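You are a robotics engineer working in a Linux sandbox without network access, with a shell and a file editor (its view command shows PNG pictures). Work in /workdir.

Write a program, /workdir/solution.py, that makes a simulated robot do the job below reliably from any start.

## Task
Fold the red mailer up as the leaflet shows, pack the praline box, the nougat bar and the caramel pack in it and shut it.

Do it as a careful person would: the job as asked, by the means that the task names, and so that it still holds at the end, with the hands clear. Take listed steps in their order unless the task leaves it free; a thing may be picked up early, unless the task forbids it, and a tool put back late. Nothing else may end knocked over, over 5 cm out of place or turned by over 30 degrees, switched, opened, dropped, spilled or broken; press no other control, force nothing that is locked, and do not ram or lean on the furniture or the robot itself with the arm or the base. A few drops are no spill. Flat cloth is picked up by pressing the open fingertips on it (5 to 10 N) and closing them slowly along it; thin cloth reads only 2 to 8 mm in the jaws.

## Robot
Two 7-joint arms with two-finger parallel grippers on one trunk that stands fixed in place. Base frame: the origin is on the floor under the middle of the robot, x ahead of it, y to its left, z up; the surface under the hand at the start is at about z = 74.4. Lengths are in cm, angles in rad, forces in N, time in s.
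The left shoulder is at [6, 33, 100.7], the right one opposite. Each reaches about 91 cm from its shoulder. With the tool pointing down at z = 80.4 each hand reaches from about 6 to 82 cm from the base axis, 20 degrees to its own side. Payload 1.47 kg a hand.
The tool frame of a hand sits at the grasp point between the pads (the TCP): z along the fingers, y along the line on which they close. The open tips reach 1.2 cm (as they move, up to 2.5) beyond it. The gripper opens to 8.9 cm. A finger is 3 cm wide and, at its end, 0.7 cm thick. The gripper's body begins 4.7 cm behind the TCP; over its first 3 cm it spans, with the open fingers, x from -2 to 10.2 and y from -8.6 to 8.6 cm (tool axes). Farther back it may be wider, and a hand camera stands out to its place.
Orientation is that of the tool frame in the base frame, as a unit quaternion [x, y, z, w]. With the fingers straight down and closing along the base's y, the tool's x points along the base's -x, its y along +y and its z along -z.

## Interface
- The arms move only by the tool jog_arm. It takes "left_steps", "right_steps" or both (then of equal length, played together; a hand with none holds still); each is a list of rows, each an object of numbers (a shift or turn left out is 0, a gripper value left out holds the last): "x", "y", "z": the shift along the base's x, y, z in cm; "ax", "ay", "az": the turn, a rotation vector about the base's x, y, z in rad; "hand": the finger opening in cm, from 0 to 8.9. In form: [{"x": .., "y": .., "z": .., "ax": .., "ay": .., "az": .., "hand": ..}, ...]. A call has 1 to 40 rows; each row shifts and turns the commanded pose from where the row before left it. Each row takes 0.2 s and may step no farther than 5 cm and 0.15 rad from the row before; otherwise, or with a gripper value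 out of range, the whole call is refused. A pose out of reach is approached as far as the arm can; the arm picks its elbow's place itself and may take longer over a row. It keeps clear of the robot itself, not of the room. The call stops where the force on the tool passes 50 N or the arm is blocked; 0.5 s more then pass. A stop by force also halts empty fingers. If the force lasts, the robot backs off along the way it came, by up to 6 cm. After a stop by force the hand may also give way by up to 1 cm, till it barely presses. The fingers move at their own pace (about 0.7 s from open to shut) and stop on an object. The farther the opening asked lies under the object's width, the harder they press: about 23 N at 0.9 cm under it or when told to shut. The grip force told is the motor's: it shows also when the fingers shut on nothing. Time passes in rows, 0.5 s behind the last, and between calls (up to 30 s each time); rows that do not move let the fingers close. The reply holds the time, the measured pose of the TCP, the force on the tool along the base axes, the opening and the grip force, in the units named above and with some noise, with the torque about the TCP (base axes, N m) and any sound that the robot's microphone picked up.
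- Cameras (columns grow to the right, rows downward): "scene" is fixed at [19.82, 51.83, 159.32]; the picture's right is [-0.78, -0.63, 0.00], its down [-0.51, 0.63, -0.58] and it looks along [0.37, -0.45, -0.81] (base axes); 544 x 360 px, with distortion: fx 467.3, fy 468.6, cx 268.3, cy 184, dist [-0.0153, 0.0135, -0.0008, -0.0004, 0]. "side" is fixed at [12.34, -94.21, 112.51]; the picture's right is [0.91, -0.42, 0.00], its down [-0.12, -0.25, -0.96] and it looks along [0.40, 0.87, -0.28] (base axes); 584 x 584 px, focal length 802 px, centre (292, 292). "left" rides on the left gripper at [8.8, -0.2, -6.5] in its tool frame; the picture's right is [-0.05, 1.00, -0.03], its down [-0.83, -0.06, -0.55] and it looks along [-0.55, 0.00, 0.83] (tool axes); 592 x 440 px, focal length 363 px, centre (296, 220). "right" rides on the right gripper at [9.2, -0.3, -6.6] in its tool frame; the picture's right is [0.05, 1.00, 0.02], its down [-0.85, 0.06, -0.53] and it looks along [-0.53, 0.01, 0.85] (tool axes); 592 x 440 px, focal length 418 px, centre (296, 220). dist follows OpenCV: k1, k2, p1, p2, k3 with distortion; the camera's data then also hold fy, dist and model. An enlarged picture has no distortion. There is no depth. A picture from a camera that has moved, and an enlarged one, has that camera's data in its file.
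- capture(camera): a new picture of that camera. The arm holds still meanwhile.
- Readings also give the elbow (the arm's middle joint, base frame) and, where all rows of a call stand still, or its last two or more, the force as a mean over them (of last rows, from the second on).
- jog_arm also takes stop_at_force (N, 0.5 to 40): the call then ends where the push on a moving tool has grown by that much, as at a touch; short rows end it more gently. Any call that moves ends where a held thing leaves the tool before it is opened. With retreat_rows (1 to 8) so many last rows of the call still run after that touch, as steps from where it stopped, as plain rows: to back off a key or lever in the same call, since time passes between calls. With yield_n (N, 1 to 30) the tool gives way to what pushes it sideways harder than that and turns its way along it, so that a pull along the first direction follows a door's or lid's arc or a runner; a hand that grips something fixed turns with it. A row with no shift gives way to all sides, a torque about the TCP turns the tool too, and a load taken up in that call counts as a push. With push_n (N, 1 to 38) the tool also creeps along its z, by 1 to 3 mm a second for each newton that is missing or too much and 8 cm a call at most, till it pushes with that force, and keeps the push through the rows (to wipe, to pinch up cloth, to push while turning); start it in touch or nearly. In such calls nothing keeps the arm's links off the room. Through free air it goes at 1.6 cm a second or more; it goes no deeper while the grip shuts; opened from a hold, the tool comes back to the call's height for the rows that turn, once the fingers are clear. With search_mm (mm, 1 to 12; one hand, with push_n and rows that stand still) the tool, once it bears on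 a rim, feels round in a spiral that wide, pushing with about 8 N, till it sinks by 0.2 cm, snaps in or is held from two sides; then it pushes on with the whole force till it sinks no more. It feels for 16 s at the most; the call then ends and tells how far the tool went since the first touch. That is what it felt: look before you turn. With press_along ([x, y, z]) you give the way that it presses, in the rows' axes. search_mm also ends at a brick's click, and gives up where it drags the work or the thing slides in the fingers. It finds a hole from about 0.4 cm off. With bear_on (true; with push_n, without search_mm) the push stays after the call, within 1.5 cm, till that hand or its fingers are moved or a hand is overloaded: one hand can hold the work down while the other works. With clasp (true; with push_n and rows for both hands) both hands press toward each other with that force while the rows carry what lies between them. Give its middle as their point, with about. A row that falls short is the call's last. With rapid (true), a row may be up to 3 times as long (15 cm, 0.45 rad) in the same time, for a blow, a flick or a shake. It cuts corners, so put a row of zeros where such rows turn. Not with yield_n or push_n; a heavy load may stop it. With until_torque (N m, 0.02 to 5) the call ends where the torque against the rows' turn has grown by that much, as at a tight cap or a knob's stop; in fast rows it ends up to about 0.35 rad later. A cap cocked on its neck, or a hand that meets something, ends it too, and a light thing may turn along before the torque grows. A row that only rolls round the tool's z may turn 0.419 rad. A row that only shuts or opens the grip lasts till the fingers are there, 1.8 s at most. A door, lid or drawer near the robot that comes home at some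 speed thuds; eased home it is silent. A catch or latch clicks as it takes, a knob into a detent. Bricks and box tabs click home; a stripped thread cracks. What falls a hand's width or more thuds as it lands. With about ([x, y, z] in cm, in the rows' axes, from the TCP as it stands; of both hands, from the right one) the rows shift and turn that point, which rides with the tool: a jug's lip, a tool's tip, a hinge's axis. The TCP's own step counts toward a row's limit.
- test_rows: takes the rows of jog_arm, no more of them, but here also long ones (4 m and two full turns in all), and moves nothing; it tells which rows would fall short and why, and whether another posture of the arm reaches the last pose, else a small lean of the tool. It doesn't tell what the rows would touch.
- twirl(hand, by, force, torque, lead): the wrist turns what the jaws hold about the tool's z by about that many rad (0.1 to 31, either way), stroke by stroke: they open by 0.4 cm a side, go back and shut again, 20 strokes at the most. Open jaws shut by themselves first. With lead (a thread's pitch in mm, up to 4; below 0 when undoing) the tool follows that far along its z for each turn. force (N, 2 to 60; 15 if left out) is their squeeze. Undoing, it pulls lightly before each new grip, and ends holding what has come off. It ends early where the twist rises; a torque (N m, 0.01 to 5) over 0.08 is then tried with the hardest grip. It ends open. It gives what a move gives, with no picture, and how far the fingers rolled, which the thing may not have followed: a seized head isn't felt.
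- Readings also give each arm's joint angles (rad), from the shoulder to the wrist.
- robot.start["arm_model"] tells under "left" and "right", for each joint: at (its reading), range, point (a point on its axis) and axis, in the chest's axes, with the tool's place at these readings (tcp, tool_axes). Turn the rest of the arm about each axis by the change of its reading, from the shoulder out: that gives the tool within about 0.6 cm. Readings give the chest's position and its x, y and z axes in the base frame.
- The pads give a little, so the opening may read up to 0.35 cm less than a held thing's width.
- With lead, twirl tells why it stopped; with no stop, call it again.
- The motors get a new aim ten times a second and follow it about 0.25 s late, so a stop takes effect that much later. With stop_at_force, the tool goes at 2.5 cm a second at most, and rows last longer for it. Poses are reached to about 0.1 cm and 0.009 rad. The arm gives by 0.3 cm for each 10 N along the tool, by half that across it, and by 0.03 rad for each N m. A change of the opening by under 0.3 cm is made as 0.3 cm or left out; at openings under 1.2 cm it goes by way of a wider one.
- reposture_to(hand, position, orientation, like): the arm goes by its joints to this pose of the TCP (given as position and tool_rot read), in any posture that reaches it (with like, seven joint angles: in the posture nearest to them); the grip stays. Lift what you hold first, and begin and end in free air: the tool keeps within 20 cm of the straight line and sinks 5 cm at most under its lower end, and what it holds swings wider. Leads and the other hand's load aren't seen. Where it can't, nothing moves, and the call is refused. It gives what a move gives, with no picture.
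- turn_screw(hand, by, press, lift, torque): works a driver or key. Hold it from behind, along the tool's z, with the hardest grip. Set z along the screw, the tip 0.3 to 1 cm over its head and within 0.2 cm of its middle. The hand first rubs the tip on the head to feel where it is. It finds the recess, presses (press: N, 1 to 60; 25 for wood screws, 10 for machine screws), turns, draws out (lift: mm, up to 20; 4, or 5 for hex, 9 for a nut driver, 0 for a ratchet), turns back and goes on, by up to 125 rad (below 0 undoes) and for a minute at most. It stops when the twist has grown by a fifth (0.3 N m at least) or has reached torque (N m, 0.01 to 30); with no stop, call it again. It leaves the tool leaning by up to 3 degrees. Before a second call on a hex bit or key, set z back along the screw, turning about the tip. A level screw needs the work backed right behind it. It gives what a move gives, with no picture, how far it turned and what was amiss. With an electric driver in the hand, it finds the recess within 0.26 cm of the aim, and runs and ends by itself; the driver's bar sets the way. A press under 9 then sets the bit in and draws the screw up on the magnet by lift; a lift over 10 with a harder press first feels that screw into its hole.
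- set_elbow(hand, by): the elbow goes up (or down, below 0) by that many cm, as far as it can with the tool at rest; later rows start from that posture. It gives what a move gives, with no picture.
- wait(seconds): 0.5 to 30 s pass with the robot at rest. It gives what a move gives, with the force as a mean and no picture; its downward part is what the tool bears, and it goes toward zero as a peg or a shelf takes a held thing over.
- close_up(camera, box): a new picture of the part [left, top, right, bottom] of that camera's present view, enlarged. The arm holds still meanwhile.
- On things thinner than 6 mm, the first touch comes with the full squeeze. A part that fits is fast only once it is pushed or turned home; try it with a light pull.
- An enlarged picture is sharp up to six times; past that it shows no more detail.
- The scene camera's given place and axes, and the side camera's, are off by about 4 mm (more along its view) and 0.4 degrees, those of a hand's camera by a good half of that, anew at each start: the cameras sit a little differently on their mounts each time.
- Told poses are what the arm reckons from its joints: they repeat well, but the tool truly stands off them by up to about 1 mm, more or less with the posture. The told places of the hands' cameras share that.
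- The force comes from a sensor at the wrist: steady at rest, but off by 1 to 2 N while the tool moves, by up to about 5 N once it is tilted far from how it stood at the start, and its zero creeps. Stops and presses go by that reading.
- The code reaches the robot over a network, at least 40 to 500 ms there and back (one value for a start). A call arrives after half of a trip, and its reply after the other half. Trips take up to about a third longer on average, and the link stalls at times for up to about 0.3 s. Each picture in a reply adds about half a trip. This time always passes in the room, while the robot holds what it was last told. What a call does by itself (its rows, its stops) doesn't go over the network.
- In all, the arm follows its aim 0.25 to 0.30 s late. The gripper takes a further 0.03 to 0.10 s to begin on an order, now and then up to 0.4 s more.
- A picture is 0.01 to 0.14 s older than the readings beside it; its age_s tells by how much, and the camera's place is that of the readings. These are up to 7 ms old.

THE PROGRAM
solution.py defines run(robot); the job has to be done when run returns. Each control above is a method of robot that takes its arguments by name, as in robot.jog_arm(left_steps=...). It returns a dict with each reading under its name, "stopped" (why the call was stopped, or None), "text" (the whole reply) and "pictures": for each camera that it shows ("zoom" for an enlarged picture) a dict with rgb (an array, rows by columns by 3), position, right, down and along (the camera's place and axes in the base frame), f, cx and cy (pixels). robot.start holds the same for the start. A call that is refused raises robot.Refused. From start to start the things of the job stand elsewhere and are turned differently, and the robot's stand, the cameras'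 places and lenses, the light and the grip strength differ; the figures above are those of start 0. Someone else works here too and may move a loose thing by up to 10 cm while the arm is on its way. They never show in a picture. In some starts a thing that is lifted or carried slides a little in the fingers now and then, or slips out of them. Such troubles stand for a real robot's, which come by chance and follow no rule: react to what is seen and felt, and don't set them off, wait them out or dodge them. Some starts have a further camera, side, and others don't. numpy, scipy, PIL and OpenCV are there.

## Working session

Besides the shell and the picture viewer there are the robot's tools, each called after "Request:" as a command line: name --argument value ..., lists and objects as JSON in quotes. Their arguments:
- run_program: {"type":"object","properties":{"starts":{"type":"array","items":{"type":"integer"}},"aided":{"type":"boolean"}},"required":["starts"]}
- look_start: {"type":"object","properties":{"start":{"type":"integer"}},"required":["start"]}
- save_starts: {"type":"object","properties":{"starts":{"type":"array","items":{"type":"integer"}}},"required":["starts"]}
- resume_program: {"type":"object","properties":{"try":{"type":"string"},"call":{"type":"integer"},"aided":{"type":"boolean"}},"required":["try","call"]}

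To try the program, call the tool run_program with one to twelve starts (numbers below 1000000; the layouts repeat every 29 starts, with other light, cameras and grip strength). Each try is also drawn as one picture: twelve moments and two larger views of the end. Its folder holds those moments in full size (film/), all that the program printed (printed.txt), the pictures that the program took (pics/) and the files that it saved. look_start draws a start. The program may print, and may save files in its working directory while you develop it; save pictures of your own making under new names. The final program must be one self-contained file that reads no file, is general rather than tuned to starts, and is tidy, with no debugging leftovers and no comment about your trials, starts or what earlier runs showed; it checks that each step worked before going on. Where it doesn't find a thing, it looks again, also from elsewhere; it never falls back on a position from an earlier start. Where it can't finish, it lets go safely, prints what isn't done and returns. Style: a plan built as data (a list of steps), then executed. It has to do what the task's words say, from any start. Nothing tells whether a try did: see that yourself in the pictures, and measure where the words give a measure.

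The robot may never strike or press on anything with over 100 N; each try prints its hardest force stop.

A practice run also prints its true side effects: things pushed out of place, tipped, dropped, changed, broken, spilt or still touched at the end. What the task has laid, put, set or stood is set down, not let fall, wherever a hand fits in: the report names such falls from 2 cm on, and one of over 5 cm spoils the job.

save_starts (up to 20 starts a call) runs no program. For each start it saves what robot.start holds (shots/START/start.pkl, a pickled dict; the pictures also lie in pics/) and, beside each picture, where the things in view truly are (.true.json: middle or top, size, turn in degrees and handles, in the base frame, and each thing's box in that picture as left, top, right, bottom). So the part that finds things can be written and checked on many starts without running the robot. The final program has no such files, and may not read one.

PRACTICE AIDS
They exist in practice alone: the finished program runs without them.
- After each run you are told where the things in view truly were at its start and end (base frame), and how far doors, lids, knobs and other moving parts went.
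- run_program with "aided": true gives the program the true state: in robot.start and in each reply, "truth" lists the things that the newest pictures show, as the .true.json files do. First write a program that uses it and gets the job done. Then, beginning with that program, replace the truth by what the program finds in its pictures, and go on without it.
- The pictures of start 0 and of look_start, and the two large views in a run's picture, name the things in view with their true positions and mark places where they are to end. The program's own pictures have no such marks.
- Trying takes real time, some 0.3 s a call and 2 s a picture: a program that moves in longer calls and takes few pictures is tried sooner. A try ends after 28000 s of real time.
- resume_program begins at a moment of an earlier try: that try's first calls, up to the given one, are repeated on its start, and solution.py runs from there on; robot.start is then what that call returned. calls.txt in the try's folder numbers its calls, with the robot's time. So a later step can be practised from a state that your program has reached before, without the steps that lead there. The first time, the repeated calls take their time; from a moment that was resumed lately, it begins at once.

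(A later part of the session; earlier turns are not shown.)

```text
truly, parts that move: red mailer front wall turns from 90 (shut) to 0 (open) degrees: 0 at the start, 0 to 132.6 on the way, 89.4 at the end; red mailer left front ear turns from 90 (shut) to 0 (open) degrees: -0 at the start, -1.9 to 155.8 on the way, 89.5 at the end; red mailer left outer wall turns from 90 (shut) to 0 (open) degrees: -0 at the start, -0 to 90.5 on the way, 89.6 at the end; red mailer back wall turns from 90 (shut) to 0 (open) degrees: -0 at the start, -0.1 to 132.3 on the way, 90.8 at the end; red mailer left wall top turns from 90 (shut) to 0 (open) degrees: 0 at the start, 0 to 89.7 on the way, 87.7 at the end; red mailer right front ear turns from 90 (shut) to 0 (open) degrees: -0 at the start, -0 to 156.4 on the way, 89.5 at the end; red mailer right outer wall turns from 90 (shut) to 0 (open) degrees: -0 at the start, -5.2 to 90.5 on the way, 89.6 at the end; red mailer left back ear turns from 90 (shut) to 0 (open) degrees: 0 at the start, 0 to 154 on the way, 89.5 at the end
The mailer is folded, packed and shut.

start 59: the program ran to its end; ended at 1255 s after 522 calls; force stops 0; side effects: none; picture: runs/078_start59/film.png
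truly, at the start (base frame, cm): red mailer middle [34.1, 10.9, 74.7], turned -120.0 degrees; praline box middle [35.2, -31.4, 75.3], turned 97.0 degrees; red mailer inside top [34.4, 10.7, 74.8], turned -120.0 degrees; nougat bar middle [24.6, -20.0, 75.4], turned 69.0 degrees; caramel pack middle [48.3, -24.3, 75.3], turned 127.0 degrees; red mailer left back ear middle [47.9, 16.3, 74.7], turned to 0.0 degrees (shut 90.0, open 0.0); red mailer left lid wing middle [55.5, 10.8, 74.7], turned to 0.0 degrees (shut 90.0, open 0.0); red mailer back wall middle [42.2, 6.2, 74.7], turned to -0.0 degrees (shut 90.0, open 0.0); red mailer lid middle [50.1, 1.5, 74.7], turned to -0.0 degrees (shut 90.0, open 0.0); red mailer left outer wall middle [40.6, 21.9, 74.7], turned to -0.0 degrees (shut 90.0, open 0.0); red mailer left wall top middle [42.5, 25.2, 74.7], turned to 0.0 degrees (shut 90.0, open 0.0); red mailer left inner wall middle [44.4, 28.4, 74.7], turned to 0.0 degrees (shut 90.0, open 0.0); red mailer right lid wing middle [44.6, -7.8, 74.7], turned to 0.0 degrees (shut 90.0, open 0.0); red mailer tuck flap middle [57.7, -3.0, 74.7], turned to -0.0 degrees (shut 90.0, open 0.0); red mailer right back ear middle [36.1, -3.8, 74.7], turned to 0.0 degrees (shut 90.0, open 0.0); red mailer left front ear middle [32.0, 25.6, 74.7], turned to -0.0 degrees (shut 90.0, open 0.0)
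truly, at the end (base frame, cm): red mailer middle [42.6, 6.5, 74.7], turned -102.0 degrees; praline box middle [42.8, 6.5, 75.6], turned 167.0 degrees; red mailer inside top [43.0, 6.5, 74.8], turned -102.0 degrees; nougat bar middle [41.4, 6.8, 77.3], turned -103.0 degrees; caramel pack middle [41.4, 6.9, 79.0], turned 77.0 degrees; red mailer left wall top middle [44.5, 15.4, 81.6], turned to 91.9 degrees (shut 90.0, open 0.0); red mailer right wall top middle [40.8, -2.3, 81.6], turned to 90.4 degrees (shut 90.0, open 0.0); red mailer left outer wall middle [44.6, 15.7, 78.2], turned to 89.6 degrees (shut 90.0, open 0.0); red mailer right outer wall middle [40.7, -2.6, 78.2], turned to 89.6 degrees (shut 90.0, open 0.0); red mailer left lid wing middle [44.4, 14.1, 78.9], turned to 100.5 degrees (shut 90.0, open 0.0); red mailer right front ear middle [37.6, -1.6, 78.0], turned to 89.5 degrees (shut 90.0, open 0.0); red mailer right lid wing middle [41.2, -1.0, 78.9], turned to 100.8 degrees (shut 90.0, open 0.0); red mailer left front ear middle [41.3, 16.0, 78.0], turned to 89.5 degrees (shut 90.0, open 0.0); red mailer left inner wall middle [44.4, 15.0, 78.2], turned to 87.5 degrees (shut 90.0, open 0.0); red mailer right inner wall middle [40.8, -1.9, 78.2], turned to 89.1 degrees (shut 90.0, open 0.0); red mailer left back ear middle [47.7, 14.7, 78.0], turned to 89.5 degrees (shut 90.0, open 0.0)
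truly, parts that move: red mailer left back ear turns from 90 (shut) to 0 (open) degrees: 0 at the start, -2.9 to 153.4 on the way, 89.5 at the end; red mailer left lid wing turns from 90 (shut) to 0 (open) degrees: 0 at the start, 0 to 168.2 on the way, 100.5 at the end; red mailer back wall turns from 90 (shut) to 0 (open) degrees: -0 at the start, -0.1 to 132.4 on the way, 90.4 at the end; red mailer lid turns from 90 (shut) to 0 (open) degrees: -0 at the start, -11.2 to 91.5 on the way, 91.5 at the end; red mailer left outer wall turns from 90 (shut) to 0 (open) degrees: -0 at the start, -0 to 90.5 on the way, 89.6 at the end; red mailer left wall top turns from 90 (shut) to 0 (open) degrees: 0 at the start, -2 to 93.2 on the way, 91.9 at the end; red mailer left inner wall turns from 90 (shut) to 0 (open) degrees: 0 at the start, 0 to 128.3 on the way, 87.5 at the end; red mailer right lid wing turns from 90 (shut) to 0 (open) degrees: 0 at the start, -6.1 to 168.7 on the way, 100.8 at the end
The mailer is folded, packed and shut.

start 60: the program ran to its end; ended at 1138 s after 499 calls; force stops 0; side effects: none; picture: runs/078_start60/film.png
truly, at the start (base frame, cm): red mailer middle [40.9, 18.4, 74.5], turned -90.0 degrees; praline box middle [37.1, -18.7, 75.1], turned 132.0 degrees; red mailer inside top [41.3, 18.4, 74.6], turned -90.0 degrees; nougat bar middle [48.2, -23.3, 75.1], turned -150.0 degrees; caramel pack middle [63.7, -15.8, 75.1], turned 79.0 degrees; red mailer back wall middle [50.2, 18.4, 74.5], turned to -0.0 degrees (shut 90.0, open 0.0); red mailer right outer wall middle [40.8, 5.6, 74.5], turned to -0.0 degrees (shut 90.0, open 0.0); red mailer front wall middle [31.5, 18.4, 74.5], turned to 0.0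 degrees (shut 90.0, open 0.0); red mailer right back ear middle [50.1, 6.7, 74.5], turned to 0.0 degrees (shut 90.0, open 0.0); red mailer left outer wall middle [40.9, 31.2, 74.5], turned to -0.0 degrees (shut 90.0, open 0.0); red mailer right wall top middle [40.8, 1.8, 74.5], turned to 0.0 degrees (shut 90.0, open 0.0); red mailer left back ear middle [50.1, 30.0, 74.5], turned to 0.0 degrees (shut 90.0, open 0.0); red mailer right front ear middle [31.6, 6.8, 74.5], turned to -0.0 degrees (shut 90.0, open 0.0); red mailer lid middle [59.4, 18.3, 74.5], turned to -0.0 degrees (shut 90.0, open 0.0); red mailer left front ear middle [31.7, 30.0, 74.5], turned to -0.0 degrees (shut 90.0, open 0.0); red mailer left wall top middle [40.9, 35.0, 74.5], turned to 0.0 degrees (shut 90.0, open 0.0)
truly, at the end (base frame, cm): red mailer middle [42.6, 19.0, 74.5], turned -82.0 degrees; praline box middle [42.9, 19.2, 75.4], turned -172.0 degrees; red mailer inside top [43.0, 19.1, 74.6], turned -82.0 degrees; nougat bar middle [41.4, 19.0, 77.0], turned -82.0 degrees; caramel pack middle [41.3, 19.0, 78.6], turned 98.0 degrees; red mailer left wall top middle [41.4, 28.0, 81.4], turned to 91.2 degrees (shut 90.0, open 0.0); red mailer right wall top middle [43.8, 10.1, 81.4], turned to 91.6 degrees (shut 90.0, open 0.0); red mailer left outer wall middle [41.4, 28.3, 78.0], turned to 89.6 degrees (shut 90.0, open 0.0); red mailer left lid wing middle [41.7, 26.7, 78.6], turned to 100.5 degrees (shut 90.0, open 0.0); red mailer right outer wall middle [43.9, 9.8, 78.0], turned to 89.6 degrees (shut 90.0, open 0.0); red mailer right front ear middle [40.6, 9.7, 77.8], turned to 89.5 degrees (shut 90.0, open 0.0); red mailer left inner wall middle [41.4, 27.6, 78.0], turned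 to 88.2 degrees (shut 90.0, open 0.0); red mailer left front ear middle [38.2, 27.5, 77.8], turned to 89.5 degrees (shut 90.0, open 0.0); red mailer right lid wing middle [43.8, 11.4, 78.6], turned to 101.5 degrees (shut 90.0, open 0.0); red mailer right inner wall middle [43.8, 10.5, 78.0], turned to 87.8 degrees (shut 90.0, open 0.0); red mailer left back ear middle [44.6, 28.4, 77.8], turned to 89.5 degrees (shut 90.0, open 0.0)
truly, parts that move: red mailer back wall turns from 90 (shut) to 0 (open) degrees: -0 at the start, -0.1 to 132.4 on the way, 90.7 at the end; red mailer right outer wall turns from 90 (shut) to 0 (open) degrees: -0 at the start, -6.9 to 90.4 on the way, 89.6 at the end; red mailer front wall turns from 90 (shut) to 0 (open) degrees: 0 at the start, 0 to 132.7 on the way, 89.7 at the end; red mailer right back ear turns from 90 (shut) to 0 (open) degrees: 0 at the start, -4.6 to 153.8 on the way, 89.5 at the end; red mailer left outer wall turns from 90 (shut) to 0 (open) degrees: -0 at the start, -0 to 90.4 on the way, 89.6 at the end; red mailer right wall top turns from 90 (shut) to 0 (open) degrees: 0 at the start, -2.9 to 94 on the way, 91.6 at the end; red mailer left back ear turns from 90 (shut) to 0 (open) degrees: 0 at the start, 0 to 156.2 on the way, 89.5 at the end; red mailer right front ear turns from 90 (shut) to 0 (open) degrees: -0 at the start, -0 to 156.7 on the way, 89.5 at the end
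The mailer is folded, packed and shut.

start 62: the program ran to its end; ended at 1232 s after 531 calls; force stops 0; side effects: none; picture: runs/078_start62/film.png
truly, at the start (base frame, cm): red mailer middle [56.7, 24.1, 74.5], turned -137.0 degrees; praline box middle [46.6, -4.7, 75.2], turned 89.0 degrees; red mailer inside top [57.0, 23.8, 74.7], turned -137.0 degrees; nougat bar middle [72.8, -9.5, 75.1], turned -125.0 degrees; caramel pack middle [54.9, -19.4, 75.1], turned 171.0 degrees; red mailer front wall middle [50.3, 30.8, 74.5], turned to 0.0 degrees (shut 90.0, open 0.0); red mailer left front ear middle [58.8, 38.7, 74.5], turned to -0.0 degrees (shut 90.0, open 0.0); red mailer left outer wall middle [66.0, 32.8, 74.5], turned to -0.0 degrees (shut 90.0, open 0.0); red mailer left wall top middle [68.8, 35.4, 74.5], turned to 0.0 degrees (shut 90.0, open 0.0); red mailer left inner wall middle [71.5, 38.0, 74.5], turned to 0.0 degrees (shut 90.0, open 0.0); red mailer back wall middle [63.1, 17.2, 74.5], turned to -0.0 degrees (shut 90.0, open 0.0); red mailer left back ear middle [71.5, 25.3, 74.5], turned to 0.0 degrees (shut 90.0, open 0.0); red mailer right inner wall middle [41.9, 10.1, 74.5], turned to 0.0 degrees (shut 90.0, open 0.0); red mailer right front ear middle [41.9, 22.8, 74.5], turned to -0.0 degrees (shut 90.0, open 0.0); red mailer right lid wing middle [61.6, 3.2, 74.5], turned to 0.0 degrees (shut 90.0, open 0.0); red mailer right back ear middle [54.5, 9.4, 74.5], turned to 0.0 degrees (shut 90.0, open 0.0)
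truly, at the end (base frame, cm): red mailer middle [54.3, 19.9, 74.5], turned -104.0 degrees; praline box middle [54.2, 19.5, 75.5], turned 167.0 degrees; red mailer inside top [54.7, 19.8, 74.7], turned -104.0 degrees; nougat bar middle [53.1, 19.7, 77.0], turned -103.0 degrees; caramel pack middle [53.0, 19.7, 78.5], turned 77.0 degrees; red mailer left wall top middle [56.4, 28.6, 81.5], turned to 84.2 degrees (shut 90.0, open 0.0); red mailer right wall top middle [52.2, 11.1, 81.4], turned to 88.8 degrees (shut 90.0, open 0.0); red mailer left outer wall middle [56.5, 29.0, 78.0], turned to 89.6 degrees (shut 90.0, open 0.0); red mailer left lid wing middle [56.3, 27.4, 78.7], turned to 100.1 degrees (shut 90.0, open 0.0); red mailer left inner wall middle [56.3, 28.3, 78.1], turned to 95.2 degrees (shut 90.0, open 0.0); red mailer left front ear middle [53.2, 29.4, 77.9], turned to 89.5 degrees (shut 90.0, open 0.0); red mailer right outer wall middle [52.1, 10.8, 78.0], turned to 89.6 degrees (shut 90.0, open 0.0); red mailer right front ear middle [49.0, 11.9, 77.9], turned to 89.5 degrees (shut 90.0, open 0.0); red mailer right lid wing middle [52.6, 12.2, 78.7], turned to 99.0 degrees (shut 90.0, open 0.0); red mailer right inner wall middle [52.3, 11.5, 78.0], turned to 90.6 degrees (shut 90.0, open 0.0); red mailer left back ear middle [59.5, 27.9, 77.8], turned to 89.5 degrees (shut 90.0, open 0.0)
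truly, parts that move: red mailer front wall turns from 90 (shut) to 0 (open) degrees: 0 at the start, 0 to 132.9 on the way, 89.4 at the end; red mailer left front ear turns from 90 (shut) to 0 (open) degrees: -0 at the start, -1.8 to 158.3 on the way, 89.5 at the end; red mailer left outer wall turns from 90 (shut) to 0 (open) degrees: -0 at the start, -0 to 90.5 on the way, 89.6 at the end; red mailer left wall top turns from 90 (shut) to 0 (open) degrees: 0 at the start, 0 to 89.1 on the way, 84.2 at the end; red mailer left inner wall turns from 90 (shut) to 0 (open) degrees: 0 at the start, 0 to 101.3 on the way, 95.2 at the end; red mailer back wall turns from 90 (shut) to 0 (open) degrees: -0 at the start, -0.1 to 132.2 on the way, 90.8 at the end; red mailer left back ear turns from 90 (shut) to 0 (open) degrees: 0 at the start, 0 to 155.1 on the way, 89.5 at the end; red mailer right inner wall turns from 90 (shut) to 0 (open) degrees: 0 at the start, 0 to 132.7 on the way, 90.6 at the end
The mailer is folded, packed and shut.

start 65: the program ran to its end; ended at 1173 s after 496 calls; force stops 0; side effects: none; picture: runs/078_start65/film.png
truly, at the start (base frame, cm): red mailer middle [48.7, 26.7, 73.2], turned -82.0 degrees; praline box middle [47.1, -16.3, 74.0], turned -89.0 degrees; red mailer inside top [49.1, 26.7, 73.4], turned -82.0 degrees; nougat bar middle [62.8, 4.1, 73.9], turned 8.0 degrees; caramel pack middle [73.6, -7.8, 73.9], turned 136.0 degrees; red mailer right inner wall middle [51.6, 6.6, 73.2], turned to 0.0 degrees (shut 90.0, open 0.0); red mailer front wall middle [39.5, 25.4, 73.2], turned to 0.0 degrees (shut 90.0, open 0.0); red mailer left front ear middle [38.0, 36.9, 73.2], turned to -0.0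 degrees (shut 90.0, open 0.0); red mailer left outer wall middle [46.9, 39.4, 73.2], turned to -0.0 degrees (shut 90.0, open 0.0); red mailer left wall top middle [46.4, 43.1, 73.2], turned to 0.0 degrees (shut 90.0, open 0.0); red mailer right wall top middle [51.0, 10.3, 73.2], turned to 0.0 degrees (shut 90.0, open 0.0); red mailer back wall middle [58.0, 28.0, 73.2], turned to -0.0 degrees (shut 90.0, open 0.0); red mailer left back ear middle [56.2, 39.5, 73.2], turned to 0.0 degrees (shut 90.0, open 0.0); red mailer left inner wall middle [45.9, 46.8, 73.2], turned to 0.0 degrees (shut 90.0, open 0.0); red mailer right front ear middle [41.2, 13.9, 73.2], turned to -0.0 degrees (shut 90.0, open 0.0); red mailer right outer wall middle [50.5, 14.0, 73.2], turned to -0.0 degrees (shut 90.0, open 0.0)
truly, at the end (base frame, cm): red mailer middle [50.1, 27.1, 73.2], turned -79.0 degrees; praline box middle [50.3, 27.1, 74.3], turned -169.0 degrees; red mailer inside top [50.4, 27.2, 73.4], turned -79.0 degrees; nougat bar middle [48.9, 26.7, 76.0], turned 101.0 degrees; caramel pack middle [48.9, 26.5, 77.6], turned -79.0 degrees; red mailer left wall top middle [48.3, 36.0, 80.2], turned to 89.6 degrees (shut 90.0, open 0.0); red mailer right wall top middle [51.8, 18.3, 80.1], turned to 91.4 degrees (shut 90.0, open 0.0); red mailer left outer wall middle [48.2, 36.3, 76.7], turned to 89.6 degrees (shut 90.0, open 0.0); red mailer left lid wing middle [48.7, 34.7, 77.4], turned to 101.4 degrees (shut 90.0, open 0.0); red mailer right outer wall middle [51.9, 17.9, 76.7], turned to 89.6 degrees (shut 90.0, open 0.0); red mailer left front ear middle [45.1, 35.3, 76.6], turned to 89.5 degrees (shut 90.0, open 0.0); red mailer left inner wall middle [48.4, 35.6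, 76.8], turned to 89.9 degrees (shut 90.0, open 0.0); red mailer right front ear middle [48.6, 17.6, 76.6], turned to 89.5 degrees (shut 90.0, open 0.0); red mailer right lid wing middle [51.7, 19.6, 77.4], turned to 100.3 degrees (shut 90.0, open 0.0); red mailer right inner wall middle [51.7, 18.6, 76.7], turned to 88.1 degrees (shut 90.0, open 0.0); red mailer left back ear middle [51.5, 36.6, 76.5], turned to 89.5 degrees (shut 90.0, open 0.0)
truly, parts that move: red mailer right inner wall turns from 90 (shut) to 0 (open) degrees: 0 at the start, 0 to 128.1 on the way, 88.1 at the end; red mailer front wall turns from 90 (shut) to 0 (open) degrees: 0 at the start, 0 to 132.6 on the way, 89.4 at the end; red mailer left front ear turns from 90 (shut) to 0 (open) degrees: -0 at the start, -2.1 to 156.7 on the way, 89.5 at the end; red mailer left outer wall turns from 90 (shut) to 0 (open) degrees: -0 at the start, -0 to 90.4 on the way, 89.6 at the end; red mailer left wall top turns from 90 (shut) to 0 (open) degrees: 0 at the start, -1.2 to 91.1 on the way, 89.6 at the end; red mailer right wall top turns from 90 (shut) to 0 (open) degrees: 0 at the start, -1.9 to 93 on the way, 91.4 at the end; red mailer back wall turns from 90 (shut) to 0 (open) degrees: -0 at the start, -0.1 to 132.1 on the way, 90.7 at the end; red mailer left back ear turns from 90 (shut) to 0 (open) degrees: 0 at the start, 0 to 154.9 on the way, 89.5 at the end
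The mailer is folded, packed and shut.

start 67: the program ran to its end; ended at 1050 s after 566 calls; force stops 1, the hardest at 55 N; side effects: none; picture: runs/078_start67/film.png
truly, at the start (base frame, cm): red mailer middle [43.8, 24.8, 74.6], turned -71.0 degrees; praline box middle [62.9, -10.2, 75.2], turned -171.0 degrees; red mailer inside top [44.2, 25.0, 74.7], turned -71.0 degrees; nougat bar middle [42.9, -5.2, 75.2], turned -174.0 degrees; caramel pack middle [37.4, -23.4, 75.2], turned -169.0 degrees; red mailer back wall middle [52.7, 27.8, 74.6], turned to -0.0 degrees (shut 90.0, open 0.0); red mailer front wall middle [34.9, 21.9, 74.6], turned to 0.0 degrees (shut 90.0, open 0.0); red mailer left back ear middle [48.8, 38.8, 74.6], turned to 0.0 degrees (shut 90.0, open 0.0); red mailer left outer wall middle [39.7, 37.0, 74.6], turned to -0.0 degrees (shut 90.0, open 0.0); red mailer right back ear middle [56.2, 16.8, 74.6], turned to 0.0 degrees (shut 90.0, open 0.0); red mailer right outer wall middle [47.9, 12.7, 74.6], turned to -0.0 degrees (shut 90.0, open 0.0); red mailer lid middle [61.4, 30.7, 74.6], turned to -0.0 degrees (shut 90.0, open 0.0); red mailer left wall top middle [38.5, 40.6, 74.6], turned to 0.0 degrees (shut 90.0, open 0.0); red mailer right wall top middle [49.1, 9.1, 74.6], turned to 0.0 degrees (shut 90.0, open 0.0); red mailer left front ear middle [31.3, 32.9, 74.6], turned to -0.0 degrees (shut 90.0, open 0.0); red mailer right front ear middle [38.7, 10.9, 74.6], turned to -0.0 degrees (shut 90.0, open 0.0)
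truly, at the end (base frame, cm): red mailer middle [44.5, 25.2, 74.6], turned -72.0 degrees; praline box middle [44.7, 25.2, 75.5], turned 18.0 degrees; red mailer inside top [44.9, 25.3, 74.7], turned -72.0 degrees; nougat bar middle [42.9, -5.2, 75.2], turned -174.0 degrees; caramel pack middle [37.4, -23.4, 75.2], turned -169.0 degrees; red mailer left lid wing middle [46.9, 37.3, 87.2], turned to 1.2 degrees (shut 90.0, open 0.0); red mailer right lid wing middle [53.8, 16.9, 87.2], turned to -1.4 degrees (shut 90.0, open 0.0); red mailer tuck flap middle [50.6, 27.2, 96.0], turned to -0.0 degrees (shut 90.0, open 0.0); red mailer right wall top middle [47.4, 16.6, 81.5], turned to 91.0 degrees (shut 90.0, open 0.0); red mailer left wall top middle [41.7, 33.7, 81.5], turned to 91.9 degrees (shut 90.0, open 0.0); red mailer lid middle [50.3, 27.1, 87.2], turned to -1.2 degrees (shut 90.0, open 0.0); red mailer right outer wall middle [47.5, 16.3, 78.0], turned to 89.6 degrees (shut 90.0, open 0.0); red mailer left outer wall middle [41.6, 34.0, 78.0], turned to 89.6 degrees (shut 90.0, open 0.0); red mailer right front ear middle [44.3, 15.6, 77.9], turned to 89.5 degrees (shut 90.0, open 0.0); red mailer right inner wall middle [47.2, 17.0, 78.1], turned to 88.4 degrees (shut 90.0, open 0.0); red mailer left front ear middle [38.6, 32.7, 77.9], turned to 89.8 degrees (shut 90.0, open 0.0)
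truly, parts that move: red mailer back wall turns from 90 (shut) to 0 (open) degrees: -0 at the start, -0.1 to 132 on the way, 89.4 at the end; red mailer front wall turns from 90 (shut) to 0 (open) degrees: 0 at the start, 0 to 132.8 on the way, 90.2 at the end; red mailer left back ear turns from 90 (shut) to 0 (open) degrees: 0 at the start, 0 to 155.1 on the way, 89.7 at the end; red mailer left outer wall turns from 90 (shut) to 0 (open) degrees: -0 at the start, -0 to 90.5 on the way, 89.6 at the end; red mailer right back ear turns from 90 (shut) to 0 (open) degrees: 0 at the start, -4.5 to 153.5 on the way, 89.5 at the end; red mailer right outer wall turns from 90 (shut) to 0 (open) degrees: -0 at the start, -5.9 to 90.5 on the way, 89.6 at the end; red mailer lid turns from 90 (shut) to 0 (open) degrees: -0 at the start, -8.9 to 0.1 on the way, -1.2 at the end; red mailer left wall top turns from 90 (shut) to 0 (open) degrees: 0 at the start, -1.8 to 93 on the way, 91.9 at the end
Could not roll the left inner wall in: stopped in row 4 (left hand): the force on the tool passed its limit at 55 N (the readings are from after the stop); the commanded pose is now the measured one
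Could not pack the nougat bar: it no longer lies where it was seen
Could not pack the nougat bar: it no longer lies where it was seen
Could not pack the nougat bar: it no longer lies where it was seen
Could not pack the nougat bar: it no longer lies where it was seen
Not done: pack the nougat bar; pack the caramel pack; fold the left wing in; fold the right wing in; shut the lid

start 70: the program ran to its end; ended at 1127 s after 521 calls; force stops 0; side effects: none; picture: runs/078_start70/film.png
truly, at the start (base frame, cm): red mailer middle [34.3, 18.2, 74.8], turned -87.0 degrees; praline box middle [51.4, -15.1, 75.5], turned 44.0 degrees; red mailer inside top [34.7, 18.2, 75.0], turned -87.0 degrees; nougat bar middle [37.4, -12.7, 75.4], turned 76.0 degrees; caramel pack middle [50.8, -0.5, 75.4], turned -3.0 degrees; red mailer left back ear middle [42.9, 30.3, 74.8], turned to 0.0 degrees (shut 90.0, open 0.0); red mailer left lid wing middle [52.3, 29.9, 74.8], turned to 0.0 degrees (shut 90.0, open 0.0); red mailer back wall middle [43.6, 18.7, 74.8], turned to -0.0 degrees (shut 90.0, open 0.0); red mailer lid middle [52.8, 19.1, 74.8], turned to -0.0 degrees (shut 90.0, open 0.0); red mailer left outer wall middle [33.6, 31.0, 74.8], turned to -0.0 degrees (shut 90.0, open 0.0); red mailer left wall top middle [33.4, 34.7, 74.8], turned to 0.0 degrees (shut 90.0, open 0.0); red mailer right inner wall middle [35.3, -2.1, 74.8], turned to 0.0 degrees (shut 90.0, open 0.0); red mailer left inner wall middle [33.3, 38.5, 74.8], turned to 0.0 degrees (shut 90.0, open 0.0); red mailer right wall top middle [35.1, 1.6, 74.8], turned to 0.0 degrees (shut 90.0, open 0.0); red mailer tuck flap middle [61.6, 19.6, 74.8], turned to -0.0 degrees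 (shut 90.0, open 0.0); red mailer right back ear middle [44.1, 7.0, 74.8], turned to 0.0 degrees (shut 90.0, open 0.0)
truly, at the end (base frame, cm): red mailer middle [36.9, 10.6, 74.8], turned -86.0 degrees; praline box middle [37.0, 10.3, 75.8], turned -177.0 degrees; red mailer inside top [37.3, 10.6, 75.0], turned -86.0 degrees; nougat bar middle [35.8, 10.4, 77.3], turned 93.0 degrees; caramel pack middle [35.7, 10.1, 78.9], turned -87.0 degrees; red mailer left wall top middle [36.2, 19.6, 81.7], turned to 90.9 degrees (shut 90.0, open 0.0); red mailer right wall top middle [37.5, 1.6, 81.7], turned to 91.9 degrees (shut 90.0, open 0.0); red mailer left outer wall middle [36.2, 19.9, 78.3], turned to 89.6 degrees (shut 90.0, open 0.0); red mailer left lid wing middle [36.5, 18.3, 78.9], turned to 100.2 degrees (shut 90.0, open 0.0); red mailer right outer wall middle [37.5, 1.2, 78.3], turned to 89.6 degrees (shut 90.0, open 0.0); red mailer left front ear middle [32.9, 19.3, 78.2], turned to 89.5 degrees (shut 90.0, open 0.0); red mailer left inner wall middle [36.3, 19.2, 78.3], turned to 88.5 degrees (shut 90.0, open 0.0); red mailer right front ear middle [34.2, 1.3, 78.2], turned to 89.5 degrees (shut 90.0, open 0.0); red mailer right lid wing middle [37.6, 2.8, 78.9], turned to 99.5 degrees (shut 90.0, open 0.0); red mailer right inner wall middle [37.5, 1.9, 78.3], turned to 87.5 degrees (shut 90.0, open 0.0); red mailer left back ear middle [39.4, 19.8, 78.1], turned to 89.5 degrees (shut 90.0, open 0.0)
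truly, parts that move: red mailer left back ear turns from 90 (shut) to 0 (open) degrees: 0 at the start, 0 to 154.2 on the way, 89.5 at the end; red mailer left lid wing turns from 90 (shut) to 0 (open) degrees: 0 at the start, 0 to 167.9 on the way, 100.2 at the end; red mailer back wall turns from 90 (shut) to 0 (open) degrees: -0 at the start, -0.1 to 131.9 on the way, 90.8 at the end; red mailer lid turns from 90 (shut) to 0 (open) degrees: -0 at the start, -10.6 to 91.5 on the way, 91.5 at the end; red mailer left outer wall turns from 90 (shut) to 0 (open) degrees: -0 at the start, -0 to 90.7 on the way, 89.6 at the end; red mailer left wall top turns from 90 (shut) to 0 (open) degrees: 0 at the start, -1.2 to 92.6 on the way, 90.9 at the end; red mailer right inner wall turns from 90 (shut) to 0 (open) degrees: 0 at the start, -0.1 to 130.7 on the way, 87.5 at the end; red mailer left inner wall turns from 90 (shut) to 0 (open) degrees: 0 at the start, 0 to 130.5 on the way, 88.5 at the end
The mailer is folded, packed and shut.

start 63: the program ran to its end; ended at 1245 s after 559 calls; force stops 0; side effects: none; picture: runs/078_start63/film.png
truly, at the start (base frame, cm): red mailer middle [44.7, 23.1, 73.3], turned -105.0 degrees; praline box middle [59.1, -11.1, 74.0], turned -81.0 degrees; red mailer inside top [45.1, 23.0, 73.4], turned -105.0 degrees; nougat bar middle [67.9, -13.1, 73.9], turned -107.0 degrees; caramel pack middle [41.7, -13.4, 73.9], turned -79.0 degrees; red mailer right outer wall middle [41.5, 10.7, 73.3], turned to -0.0 degrees (shut 90.0, open 0.0); red mailer front wall middle [35.7, 25.5, 73.3], turned to 0.0 degrees (shut 90.0, open 0.0); red mailer right front ear middle [32.8, 14.2, 73.3], turned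 to -0.0 degrees (shut 90.0, open 0.0); red mailer back wall middle [53.8, 20.7, 73.3], turned to -0.0 degrees (shut 90.0, open 0.0); red mailer right wall top middle [40.5, 7.1, 73.3], turned to 0.0 degrees (shut 90.0, open 0.0); red mailer right back ear middle [50.7, 9.5, 73.3], turned to 0.0 degrees (shut 90.0, open 0.0); red mailer right inner wall middle [39.5, 3.5, 73.3], turned to 0.0 degrees (shut 90.0, open 0.0); red mailer left outer wall middle [48.0, 35.5, 73.3], turned to -0.0 degrees (shut 90.0, open 0.0); red mailer left front ear middle [38.8, 36.7, 73.3], turned to -0.0 degrees (shut 90.0, open 0.0); red mailer left back ear middle [56.6, 32.0, 73.3], turned to 0.0 degrees (shut 90.0, open 0.0); red mailer lid middle [62.6, 18.4, 73.3], turned to -0.0 degrees (shut 90.0, open 0.0)
truly, at the end (base frame, cm): red mailer middle [46.0, 22.5, 73.3], turned -99.0 degrees; caramel pack middle [44.7, 22.7, 77.5], turned -100.0 degrees; red mailer left wall top middle [47.5, 31.4, 80.2], turned to 90.7 degrees (shut 90.0, open 0.0); red mailer right wall top middle [44.5, 13.6, 80.2], turned to 87.7 degrees (shut 90.0, open 0.0); red mailer left outer wall middle [47.5, 31.8, 76.8], turned to 89.6 degrees (shut 90.0, open 0.0); red mailer right outer wall middle [44.5, 13.3, 76.8], turned to 89.6 degrees (shut 90.0, open 0.0); red mailer left lid wing middle [47.4, 30.1, 77.4], turned to 100.2 degrees (shut 90.0, open 0.0); red mailer right front ear middle [41.3, 14.2, 76.6], turned to 89.5 degrees (shut 90.0, open 0.0); red mailer right lid wing middle [44.9, 14.9, 77.4], turned to 100.7 degrees (shut 90.0, open 0.0); red mailer left front ear middle [44.2, 32.0, 76.6], turned to 89.5 degrees (shut 90.0, open 0.0); red mailer left inner wall middle [47.4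, 31.0, 76.8], turned to 88.7 degrees (shut 90.0, open 0.0); red mailer right inner wall middle [44.6, 14.0, 76.8], turned to 91.7 degrees (shut 90.0, open 0.0); red mailer left back ear middle [50.6, 30.9, 76.6], turned to 89.5 degrees (shut 90.0, open 0.0); red mailer right back ear middle [47.7, 13.1, 76.6], turned to 89.5 degrees (shut 90.0, open 0.0); gingerbread roof plank middle [51.6, 54.4, 73.5], turned 10.0 degrees; red mailer lid middle [46.1, 22.5, 80.0], turned to 91.5 degrees (shut 90.0, open 0.0)
truly, parts that move: red mailer right outer wall turns from 90 (shut) to 0 (open) degrees: -0 at the start, -5.8 to 90.5 on the way, 89.6 at the end; red mailer front wall turns from 90 (shut) to 0 (open) degrees: 0 at the start, 0 to 132.8 on the way, 89.7 at the end; red mailer right front ear turns from 90 (shut) to 0 (open) degrees: -0 at the start, -0 to 156.5 on the way, 89.5 at the end; red mailer back wall turns from 90 (shut) to 0 (open) degrees: -0 at the start, -0.1 to 132.2 on the way, 90.7 at the end; red mailer right wall top turns from 90 (shut) to 0 (open) degrees: 0 at the start, -3 to 89.8 on the way, 87.7 at the end; red mailer right back ear turns from 90 (shut) to 0 (open) degrees: 0 at the start, -3 to 153.2 on the way, 89.5 at the end; red mailer right inner wall turns from 90 (shut) to 0 (open) degrees: 0 at the start, 0 to 129.2 on the way, 91.7 at the end; red mailer left outer wall turns from 90 (shut) to 0 (open) degrees: -0 at the start, -0 to 90.4 on the way, 89.6 at the end
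Could not raise the left side wall: the flap does not come off the table
The mailer is folded, packed and shut.
```

```bash
cd /workdir && dev/s
```

```text
start38 found 0.88 dz -0.11 drags 0 takes 5 looks 0.97 0.97 0.97 card 0.00 0.00 0.00 0.00 0.00 0.00 0.00 ready 0.83 0.00 0.81 0.10 0.82 0.00 0.54 0.00 0.58 0.00  rolls 2c 2c slid -0.14 0.08 -0.06 packed 0.49 0.23 0.31 bent -1.9 home -0.08
    == pack the caramel pack 390 921   TROUBLE stopped in row 28 (right hand): the held thing left the tool; the commanded pose is now the measured one l F[ 0.2 -0.3 -0.5] w8.61 r F[ 0.3 -0.7  0. ] w3.76 [0.1 0.1 0.2] 0/0 
    == pack the caramel pack 419 976   TROUBLE something is in the hand's way l F[ 0.3 -0.1 -0.6] w8.61 r F[ 0.1 -0.8  1. ] w6.28 [0.1 0.2 0.2] 0/0 
start39 found 0.87 dz -0.29 drags 0 takes 4 looks 0.95 0.97 0.97 card 0.00 0.00 0.00 0.00 0.00 0.00 0.00 ready 0.65 0.00 0.38 0.00 0.85 0.00  rolls 3c 2c slid -0.16 -0.13 -0.03 packed 0.40 0.32 0.32 bent -1.2 home -0.17
start58 found 0.82 dz 0.32 drags 0 takes 4 looks 0.95 0.96 0.97 card 0.00 0.00 0.00 0.00 0.00 0.00 0.00 ready 0.82 0.00 0.96 0.00 0.90 0.00  rolls 2c 2c slid -0.08 0.10 -0.01 packed 0.46 0.28 0.37 bent -2.2 home -0.16
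start59 found 0.84 dz 0.18 drags 1 takes 4 looks 0.96 0.96 0.96 card 0.00 0.00 0.00 0.00 0.00 0.00 0.00 ready 0.90 0.00 0.96 0.04 0.78 0.00  rolls 2c 2c slid -0.03 -0.16 -0.12 packed 0.47 0.33 0.36 bent -2.4 home -0.10
start60 found 0.93 dz 0.30 drags 0 takes 4 looks 0.96 0.97 0.97 card 0.00 0.00 0.00 0.00 0.00 0.00 0.00 ready 0.78 0.00 0.97 0.00 0.80 0.00  rolls 2c 2c slid -0.13 -0.07 -0.06 packed 0.44 0.35 0.36 bent -3.5 home -0.13
start62 found 0.88 dz 0.18 drags 1 takes 4 looks 0.71 0.97 0.97 card 0.00 0.00 0.00 0.00 0.00 0.00 0.00 ready 0.87 0.00 0.87 0.00 0.89 0.00  rolls 6 2c slid 0.19 0.06 0.11 packed 0.42 0.29 0.31 bent -2.6 home -0.12
start63 found 0.89 dz 0.13 drags 0 takes 8 looks 0.96 0.97 0.97 card 0.00 0.00 0.00 0.00 0.00 0.00 0.00 ready 0.89 0.00 0.91 0.01 0.84 0.00  rolls 2c 2c slid 0.11 -0.07 -0.07 packed 0.45 0.28 0.32 bent -2.2 home -0.15
    == raise the left side wall 174 421   TROUBLE the flap does not come off the table l F[-0.2  0.3 -0.2] w8.63 r F[-1.2 -0.  25. ] w5.24 [ 0.1 -0.   0.2] 1/0 BW=59 FW=66 LBE=74 RBE=74
start65 found 0.84 dz 0.31 drags 0 takes 4 looks 0.96 0.96 0.97 card 0.00 0.00 0.00 0.00 0.00 0.00 0.00 ready 0.90 0.00 0.98 0.00 0.76 0.00  rolls 2c 2c slid -0.18 -0.00 0.23 packed 0.52 0.28 0.32 bent -2.3 home -0.12
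start67 found 0.92 dz 0.24 drags 0 takes 5 looks 0.97 0.97 0.98 card 0.00 0.00 0.00 0.00 ready 0.91 0.00 0.84 0.43 0.85 0.43 0.85 0.43 0.83 0.44  rolls 1c 0 2c slid 0.11 packed 0.49 bent  home 
    == roll the left inner wall in 199 455   TROUBLE stopped in row 4 (left hand): the force on the tool passed its limit at 55 N (the readings are from after the stop); the commanded pose is now the measured one l F[-1.5  1.9 10.9] w1.15 r F[-1.8 -1.   3.3] w6.70 [ 0.3 -0
    == pack the nougat bar 362 788   TROUBLE it no longer lies where it was seen l F[ 0.3 -0.3 -0.1] w8.55 r F[0.1 0.1 0.6] w5.03 [-0.   0.2  0.2] -0/0 
    == pack the nougat bar 413 853   TROUBLE it no longer lies where it was seen l F[ 0.4 -0.  -0.4] w8.55 r F[-0.2 -0.3  0.7] w5.00 [-0.   0.2  0.2] -0/0 
    == pack the nougat bar 464 917   TROUBLE it no longer lies where it was seen l F[ 0.6 -0.1  0. ] w8.55 r F[-0.1  0.3  0.4] w5.00 [-0.   0.2  0.2] -0/0 
    == pack the nougat bar 515 983   TROUBLE it no longer lies where it was seen l F[ 0.3 -0.3  0.4] w8.55 r F[-0.1 -0.3  0.8] w5.00 [0.  0.2 0.2] -0/0 
start70 found 0.93 dz 0.19 drags 1 takes 4 looks 0.91 0.91 0.91 card 0.00 0.00 0.00 0.00 0.00 0.00 0.00 ready 0.80 0.00 0.95 0.01 0.50 0.00  rolls 3c 2c slid -0.08 -0.23 0.08 packed 0.42 0.28 0.24 bent -2.4 home -0.16
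```

```bash
cd /workdir && F='s/\[ ?-?0\.[0-3]? +-?0\.[0-3]? +0\.[12]\] -?[01]\/0//'; echo 67; sed -n '/roll the left/,/raise the right/p' runs/078_start67/log.txt | grep -v drawn | sed -E "$F" | cut -c1-200; echo 62;  sed -n '/raise the left side/,/raise the right/p' runs/078_start62/log.txt | sed -E "$F" | cut -c1-170; grep -B3 -A2 "look.* 0.71" runs/078_start62/log.txt | cut -c1-120; echo 63; sed -n '/raise the left side/,/roll the left/p' runs/078_start63/log.txt | sed -E "$F; s/BW=.. FW=.. LBE=7.//; s/RBE=7.//" | cut -c1-120
```

```text
67
== roll the left inner wall in 199 455
  look right 1.00   BW=59 FW=66 LIW=22 LOW=50
  tight left 0.22 [ 0.71 -1.   -0.73  2.38 -0.72  1.41 -2.59]   BW=85 L=-8 RLW=-5
  rolled l F[ 1.6 -2.8  2.8] w1.55  BW=84 LIW=128 LWT=42 RLW=-5
  press 0 3.48 l F[-5.7  4.  13.7] w1.11  BW=84 LIW=110 LWT=68 RLW=-5
   ! 227 jog_arm ['heard: click, click', 'row 4 (left hand): LEFT'] ['l'] [-8.0, 2.3, 15.8] [0.1, -0.6, 8.9] [([44.0, 25.2], -72.0)]
   ! 228 jog_arm ['stops so far: 1, the hardest at 55 N', 'row 4 (left hand): the force on the tool passed its limit at 55 N (the readings are from after the stop)'] ['l'] [-2.0, 1.3, 10.9] [-1.4, -1.
  joints [1.703, -0.145, -1.805, 2.704, -0.93, 0.328, -2.07] [0.869, 0.702, 0.0, 1.45, 0.021, 0.949, 2.234] [1.54 8.92 3.15] [ 0.48 -9.42  8.65]
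  TROUBLE stopped in row 4 (left hand): the force on the tool passed its limit at 55 N (the readings are from after the stop); the commanded pose is now the measured one l F[-1.5  1.9 10.9] w1.15 r F[
   ! 231 jog_arm ['stops so far: 1, the hardest at 55 N'] ['r'] [0.8, 0.7, 8.0] [-2.2, -0.4, -0.3] [([44.3, 25.2], -72.0)]
   ! 232 jog_arm ['stops so far: 1, the hardest at 55 N'] ['r'] [0.8, 0.7, 8.0] [-0.5, 0.1, 0.2] [([44.3, 25.2], -72.0)]
   ! 233 jog_arm ['stops so far: 1, the hardest at 55 N'] ['r'] [0.7, 0.5, 8.5] [0.1, 0.2, 0.3] [([44.3, 25.2], -72.0)]
   ! 234 reposture_to ['stops so far: 1, the hardest at 55 N'] [] [-0.6, 0.8, 8.5] [-0.4, 0.2, 0.4] [([44.2, 25.2], -72.0)]
   ! 235 jog_arm ['stops so far: 1, the hardest at 55 N'] ['r'] [-0.8, 1.2, 8.4] [-0.3, 0.0, 0.0] [([44.2, 25.2], -72.0)]
   ! 236 jog_arm ['stops so far: 1, the hardest at 55 N'] ['l'] [0.0, 0.6, 1.5] [-0.4, 0.1, 0.1] [([44.3, 25.1], -72.0)]
   ! 237 jog_arm ['stops so far: 1, the hardest at 55 N'] ['l'] [0.6, 0.1, -0.1] [0.0, -0.1, 0.2] [([44.3, 25.1], -72.0)]
   ! 238 jog_arm ['stops so far: 1, the hardest at 55 N'] ['l'] [0.5, 0.5, 0.0] [-0.1, 0.0, 0.3] [([44.3, 25.1], -72.0)]
   ! 239 reposture_to ['stops so far: 1, the hardest at 55 N'] [] [0.3, -0.2, -0.3] [-0.2, 0.0, 0.0] [([44.3, 25.1], -72.0)]
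   ! 240 jog_arm ['stops so far: 1, the hardest at 55 N'] ['l'] [0.3, 0.0, -0.1] [-0.2, 0.0, 0.0] [([44.3, 25.1], -72.0)]
== roll the left inner wall in 240 542
  look left 1.00   
== raise the right side wall 241 542
62
== raise the left side wall 201 504
  look left 1.00   BW=59 FW=66 LBE=75 RBE=73
  level 0.38 l F[-0.2  0.  -0.1] w8.60  BW=59 FW=66 LBE=75 RBE=73
  bite 0.20 l F[ 0.2  2.7 -0.2] w8.64  BW=59 FW=66 LBE=75 RBE=73
  bite 0.53 l F[1.2 6.4 0.1] w8.71  BW=59 FW=66 LBE=75 RBE=73
  top l F[-0.9  4.   5.3] w8.71  BW=59 FW=66 LBE=75 LIW=43 LWT=23 RBE=73
  taken l F[-0.6 -5.7  0.6] w0.32  BW=59 FW=66 LBE=75 LIW=39 LOW=7 LWT=18 RBE=73
  88 l F[ 0.2  1.8 -5.7] w0.29  BW=59 FW=66 LIW=4 RBE=73
  55 l F[ 0.6 -1.8 -2.6] w0.32  BW=59 FW=66 LIW=16 LOW=60 LWT=8 RBE=73
   ! 221 jog_arm ['row 3 (right hand): LEFT'] ['r'] [-0.7, 0.0, 0.5] [0.6, 0.1, -0.4] [([53.3, 20.5], -106.0)]
  way 0.29 shift 0  [0.1 0.2 0.3] 0/1 BW=59 FW=66 LIW=16 LOW=59 LWT=8
  left l F[-0.4 -0.1  0.5] w5.04  BW=59 FW=66 LIW=16 LOW=50 LWT=8
== roll the left inner wall in 225 566
  look right 1.00   BW=59 FW=66 LIW=16 LOW=50 LWT=8
  drawn 6.50 r F[0.9 0.4 5.4] w7.31  BW=72 FW=80 LIW=16 LWT=8 RBE=78
  drawn 5.95 r F[0.8 0.4 5. ] w5.90  BW=81 LIW=16 LWT=8 RBE=81
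  drawn 5.61 r F[ 0.2 -0.9  5.5] w4.57  BW=84 LIW=16 LWT=8 RBE=82
  drawn 6.54 r F[ 1.1 -0.4  8.6] w7.96  BW=82 L=-6 LIW=16 LWT=8 RLW=-4
  drawn 6.55 r F[1.  0.8 8.6] w6.59  BW=84 L=-7 LIW=16 LWT=8 RLW=-4
  tight left 0.30 [-2.13 -0.81  1.39  1.69  1.01  1.49  2.09]   BW=84 L=-7 RLW=-4
  rolled l F[-6.5 -6.3 18.6] w1.84  BW=85 LIW=76 RLW=-4
  press 0 6.38 l F[-5.2 -5.1 14.5] w1.80  BW=84 LIW=79 RLW=-4
  press 5 6.43 l F[-8.3 -6.5 27.5] w1.87  BW=85 LIW=85 LWT=82 RLW=-4
  press 6 6.42 l F[-8.6 -7.  34.1] w1.87  BW=85 LWT=80 RLW=-4
  press 8 6.39 l F[-10.1  -7.4  37.4] w2.02  BW=85 LWT=79 RLW=-4
  press 2 6.01 l F[-9.8 -7.1 37.2] w1.66  BW=85 LIW=96 LWT=75 RLW=-4
  press 7 5.89 l F[-10.9  -8.4  42. ] w1.87  BW=85 LIW=98 LWT=73 RLW=-4
   ! 267 jog_arm ['row 5 (left hand): LEFT'] ['l'] [0.0, 1.2, 1.8] [0.4, -1.1, 10.0] [([53.3, 20.4], -106.0)]
  home 4.18 [-1.8 -1.   1.8  2.2  1.5  1.   2. ] l F[-2.7  6.1 -0.3] w1.01 [-0.2  0.   0.3] 0/1 BW=84 LIW=101 LWT=79 RLW=-4
   ! 274 jog_arm ['row 3 (right hand): LEFT'] ['r'] [-0.4, 0.2, 0.5] [0.2, 0.3, -0.9] [([53.3, 20.3], -105.0)]
  look left 1.00   LIW=100 LWT=79
== raise the right side wall 278 673
  55 r F[ 4.2  1.8 -2.9] w0.32 [0.  0.2 0.1] 0/0 BW=83 FW=83 LIW=100 LWT=79 RIW=25 ROW=58
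  left r F[0.4 0.2 0.4] w4.97 [0.  0.2 0.1] 0/0 BW=83 FW=83 RIW=26 ROW=48
== roll the right inner wall in 306 744
  look left 0.71  [ 0.9 -0.   0.1] 1/0 BW=83 FW=83 RIW=26 ROW=48
   ! 314 jog_arm ['heard: click, click'] ['l'] [-7.9, 0.5, 25.2] [0.5, 0.2, 0.1] [([53.5, 20.4], -106.0)]
  tight right 0.30 [ 0.72  0.04  0.02  1.8  -0.22  1.19 -2.06]  [ 0.9 -0.   0.1] -0/0 LIW=96 LWT=83
63
== raise the left side wall 174 421
  look left 1.00    
  level 0.38 l F[-0.7 -1.   2.8] w8.60   
  bite 0.20 l F[0.4 2.8 1.3] w8.63   
  bite 0.52 l F[ 1.   6.9 -0.3] w8.72   
  top l F[ 0.4  0.1 -0.2] w8.56   
  taken l F[ 0.1 -0.2 -0.6] w0.00   
  level 0.38 l F[-0.  -0.9  2.8] w8.63   
  bite 0.20 l F[0.4 3.  0.6] w8.68   
  bite 0.61 l F[1.9 7.9 0. ] w8.76   
  top l F[ 0.1  0.1 -0.1] w8.60   
  taken l F[-0.4 -0.4 -0.5] w0.00   
  level 0.37 l F[-0.6 -0.3  3. ] w8.63   
  bite 0.20 l F[0.2 2.6 0.8] w8.68   
  bite 0.75 l F[0.5 9.3 0.2] w8.80   
  bite 0.82 l F[0.5 9.3 0.3] w8.80   
  bite 0.89 l F[ 0.7 11.1  0.1] w8.84   
  top l F[ 0.2  0.1 -0.1] w8.60   
  taken l F[ 0.  -0.1 -0.2] w0.00   
  level 0.41 l F[-0.8  1.5  6.7] w8.72   
  bite 0.20 l F[0.1 0.  0. ] w8.56   
  bite 0.72 l F[-0.4  0.5  1.5] w8.60   
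  bite 1.20 l F[0.1 0.9 1.5] w8.60   
  bite 1.66 l F[0.2 1.  1.5] w8.60   
  top l F[0.1 0.2 0.1] w8.56   
  taken l F[-0.3 -0.1 -0.5] w0.00   
  joints [-0.424, 0.188, 0.208, 2.276, 0.079, 0.733, -0.548] [0.885, 0.714, 0.066, 1.787, 0.271, 0.302, 2.52] [-0.01 18.
  TROUBLE the flap does not come off the table l F[-0.2  0.3 -0.2] w8.63 r F[-1.2 -0.  25. ] w5.24   
   ! 237 jog_arm ['row 2 (right hand): LEFT'] ['r'] [-0.2, -0.1, 0.2] [0.2, 0.1, 0.2] [([44.6, 23.2], -105.0)]
== raise the left side wall 241 561
  look left 1.00   LBE=74  RFE=81
  look left 1.00     RFE=81
  level 0.40 l F[ 0.3 -0.5  1.9] w8.60    RFE=81
  bite 0.20 l F[1.4 3.  0. ] w8.63    RFE=81
  bite 0.51 l F[0.7 6.4 0.1] w8.72    RFE=81
  top l F[-1.4  3.8  5. ] w8.72   LIW=50 LWT=17  RFE=81
  taken l F[-0.  -6.1 -0.1] w0.32   LIW=43 LOW=7 LWT=13  RFE=81
  88 l F[ 2.8  1.7 -6.9] w0.32  BW=60 FW=66 LIW=6  RFE=81
  55 l F[ 0.3 -3.1 -6.4] w0.32  BW=60 FW=66 LIW=19 LOW=60 LWT=4  RFE=81
   ! 266 jog_arm ['row 3 (right hand): LEFT'] ['r'] [-0.3, 0.1, -0.6] [0.0, 0.1, 0.4] [([44.8, 23.5], -105.0)]
  way 0.29 shift 0  [0.  0.1 0.5] 0/2 BW=60 FW=66 LIW=20 LOW=57 LWT=6
  left l F[-0.2  0.3 -0.4] w4.96  BW=60 FW=66 LIW=20 LOW=50 LWT=6
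== roll the left inner wall in 270 632
```

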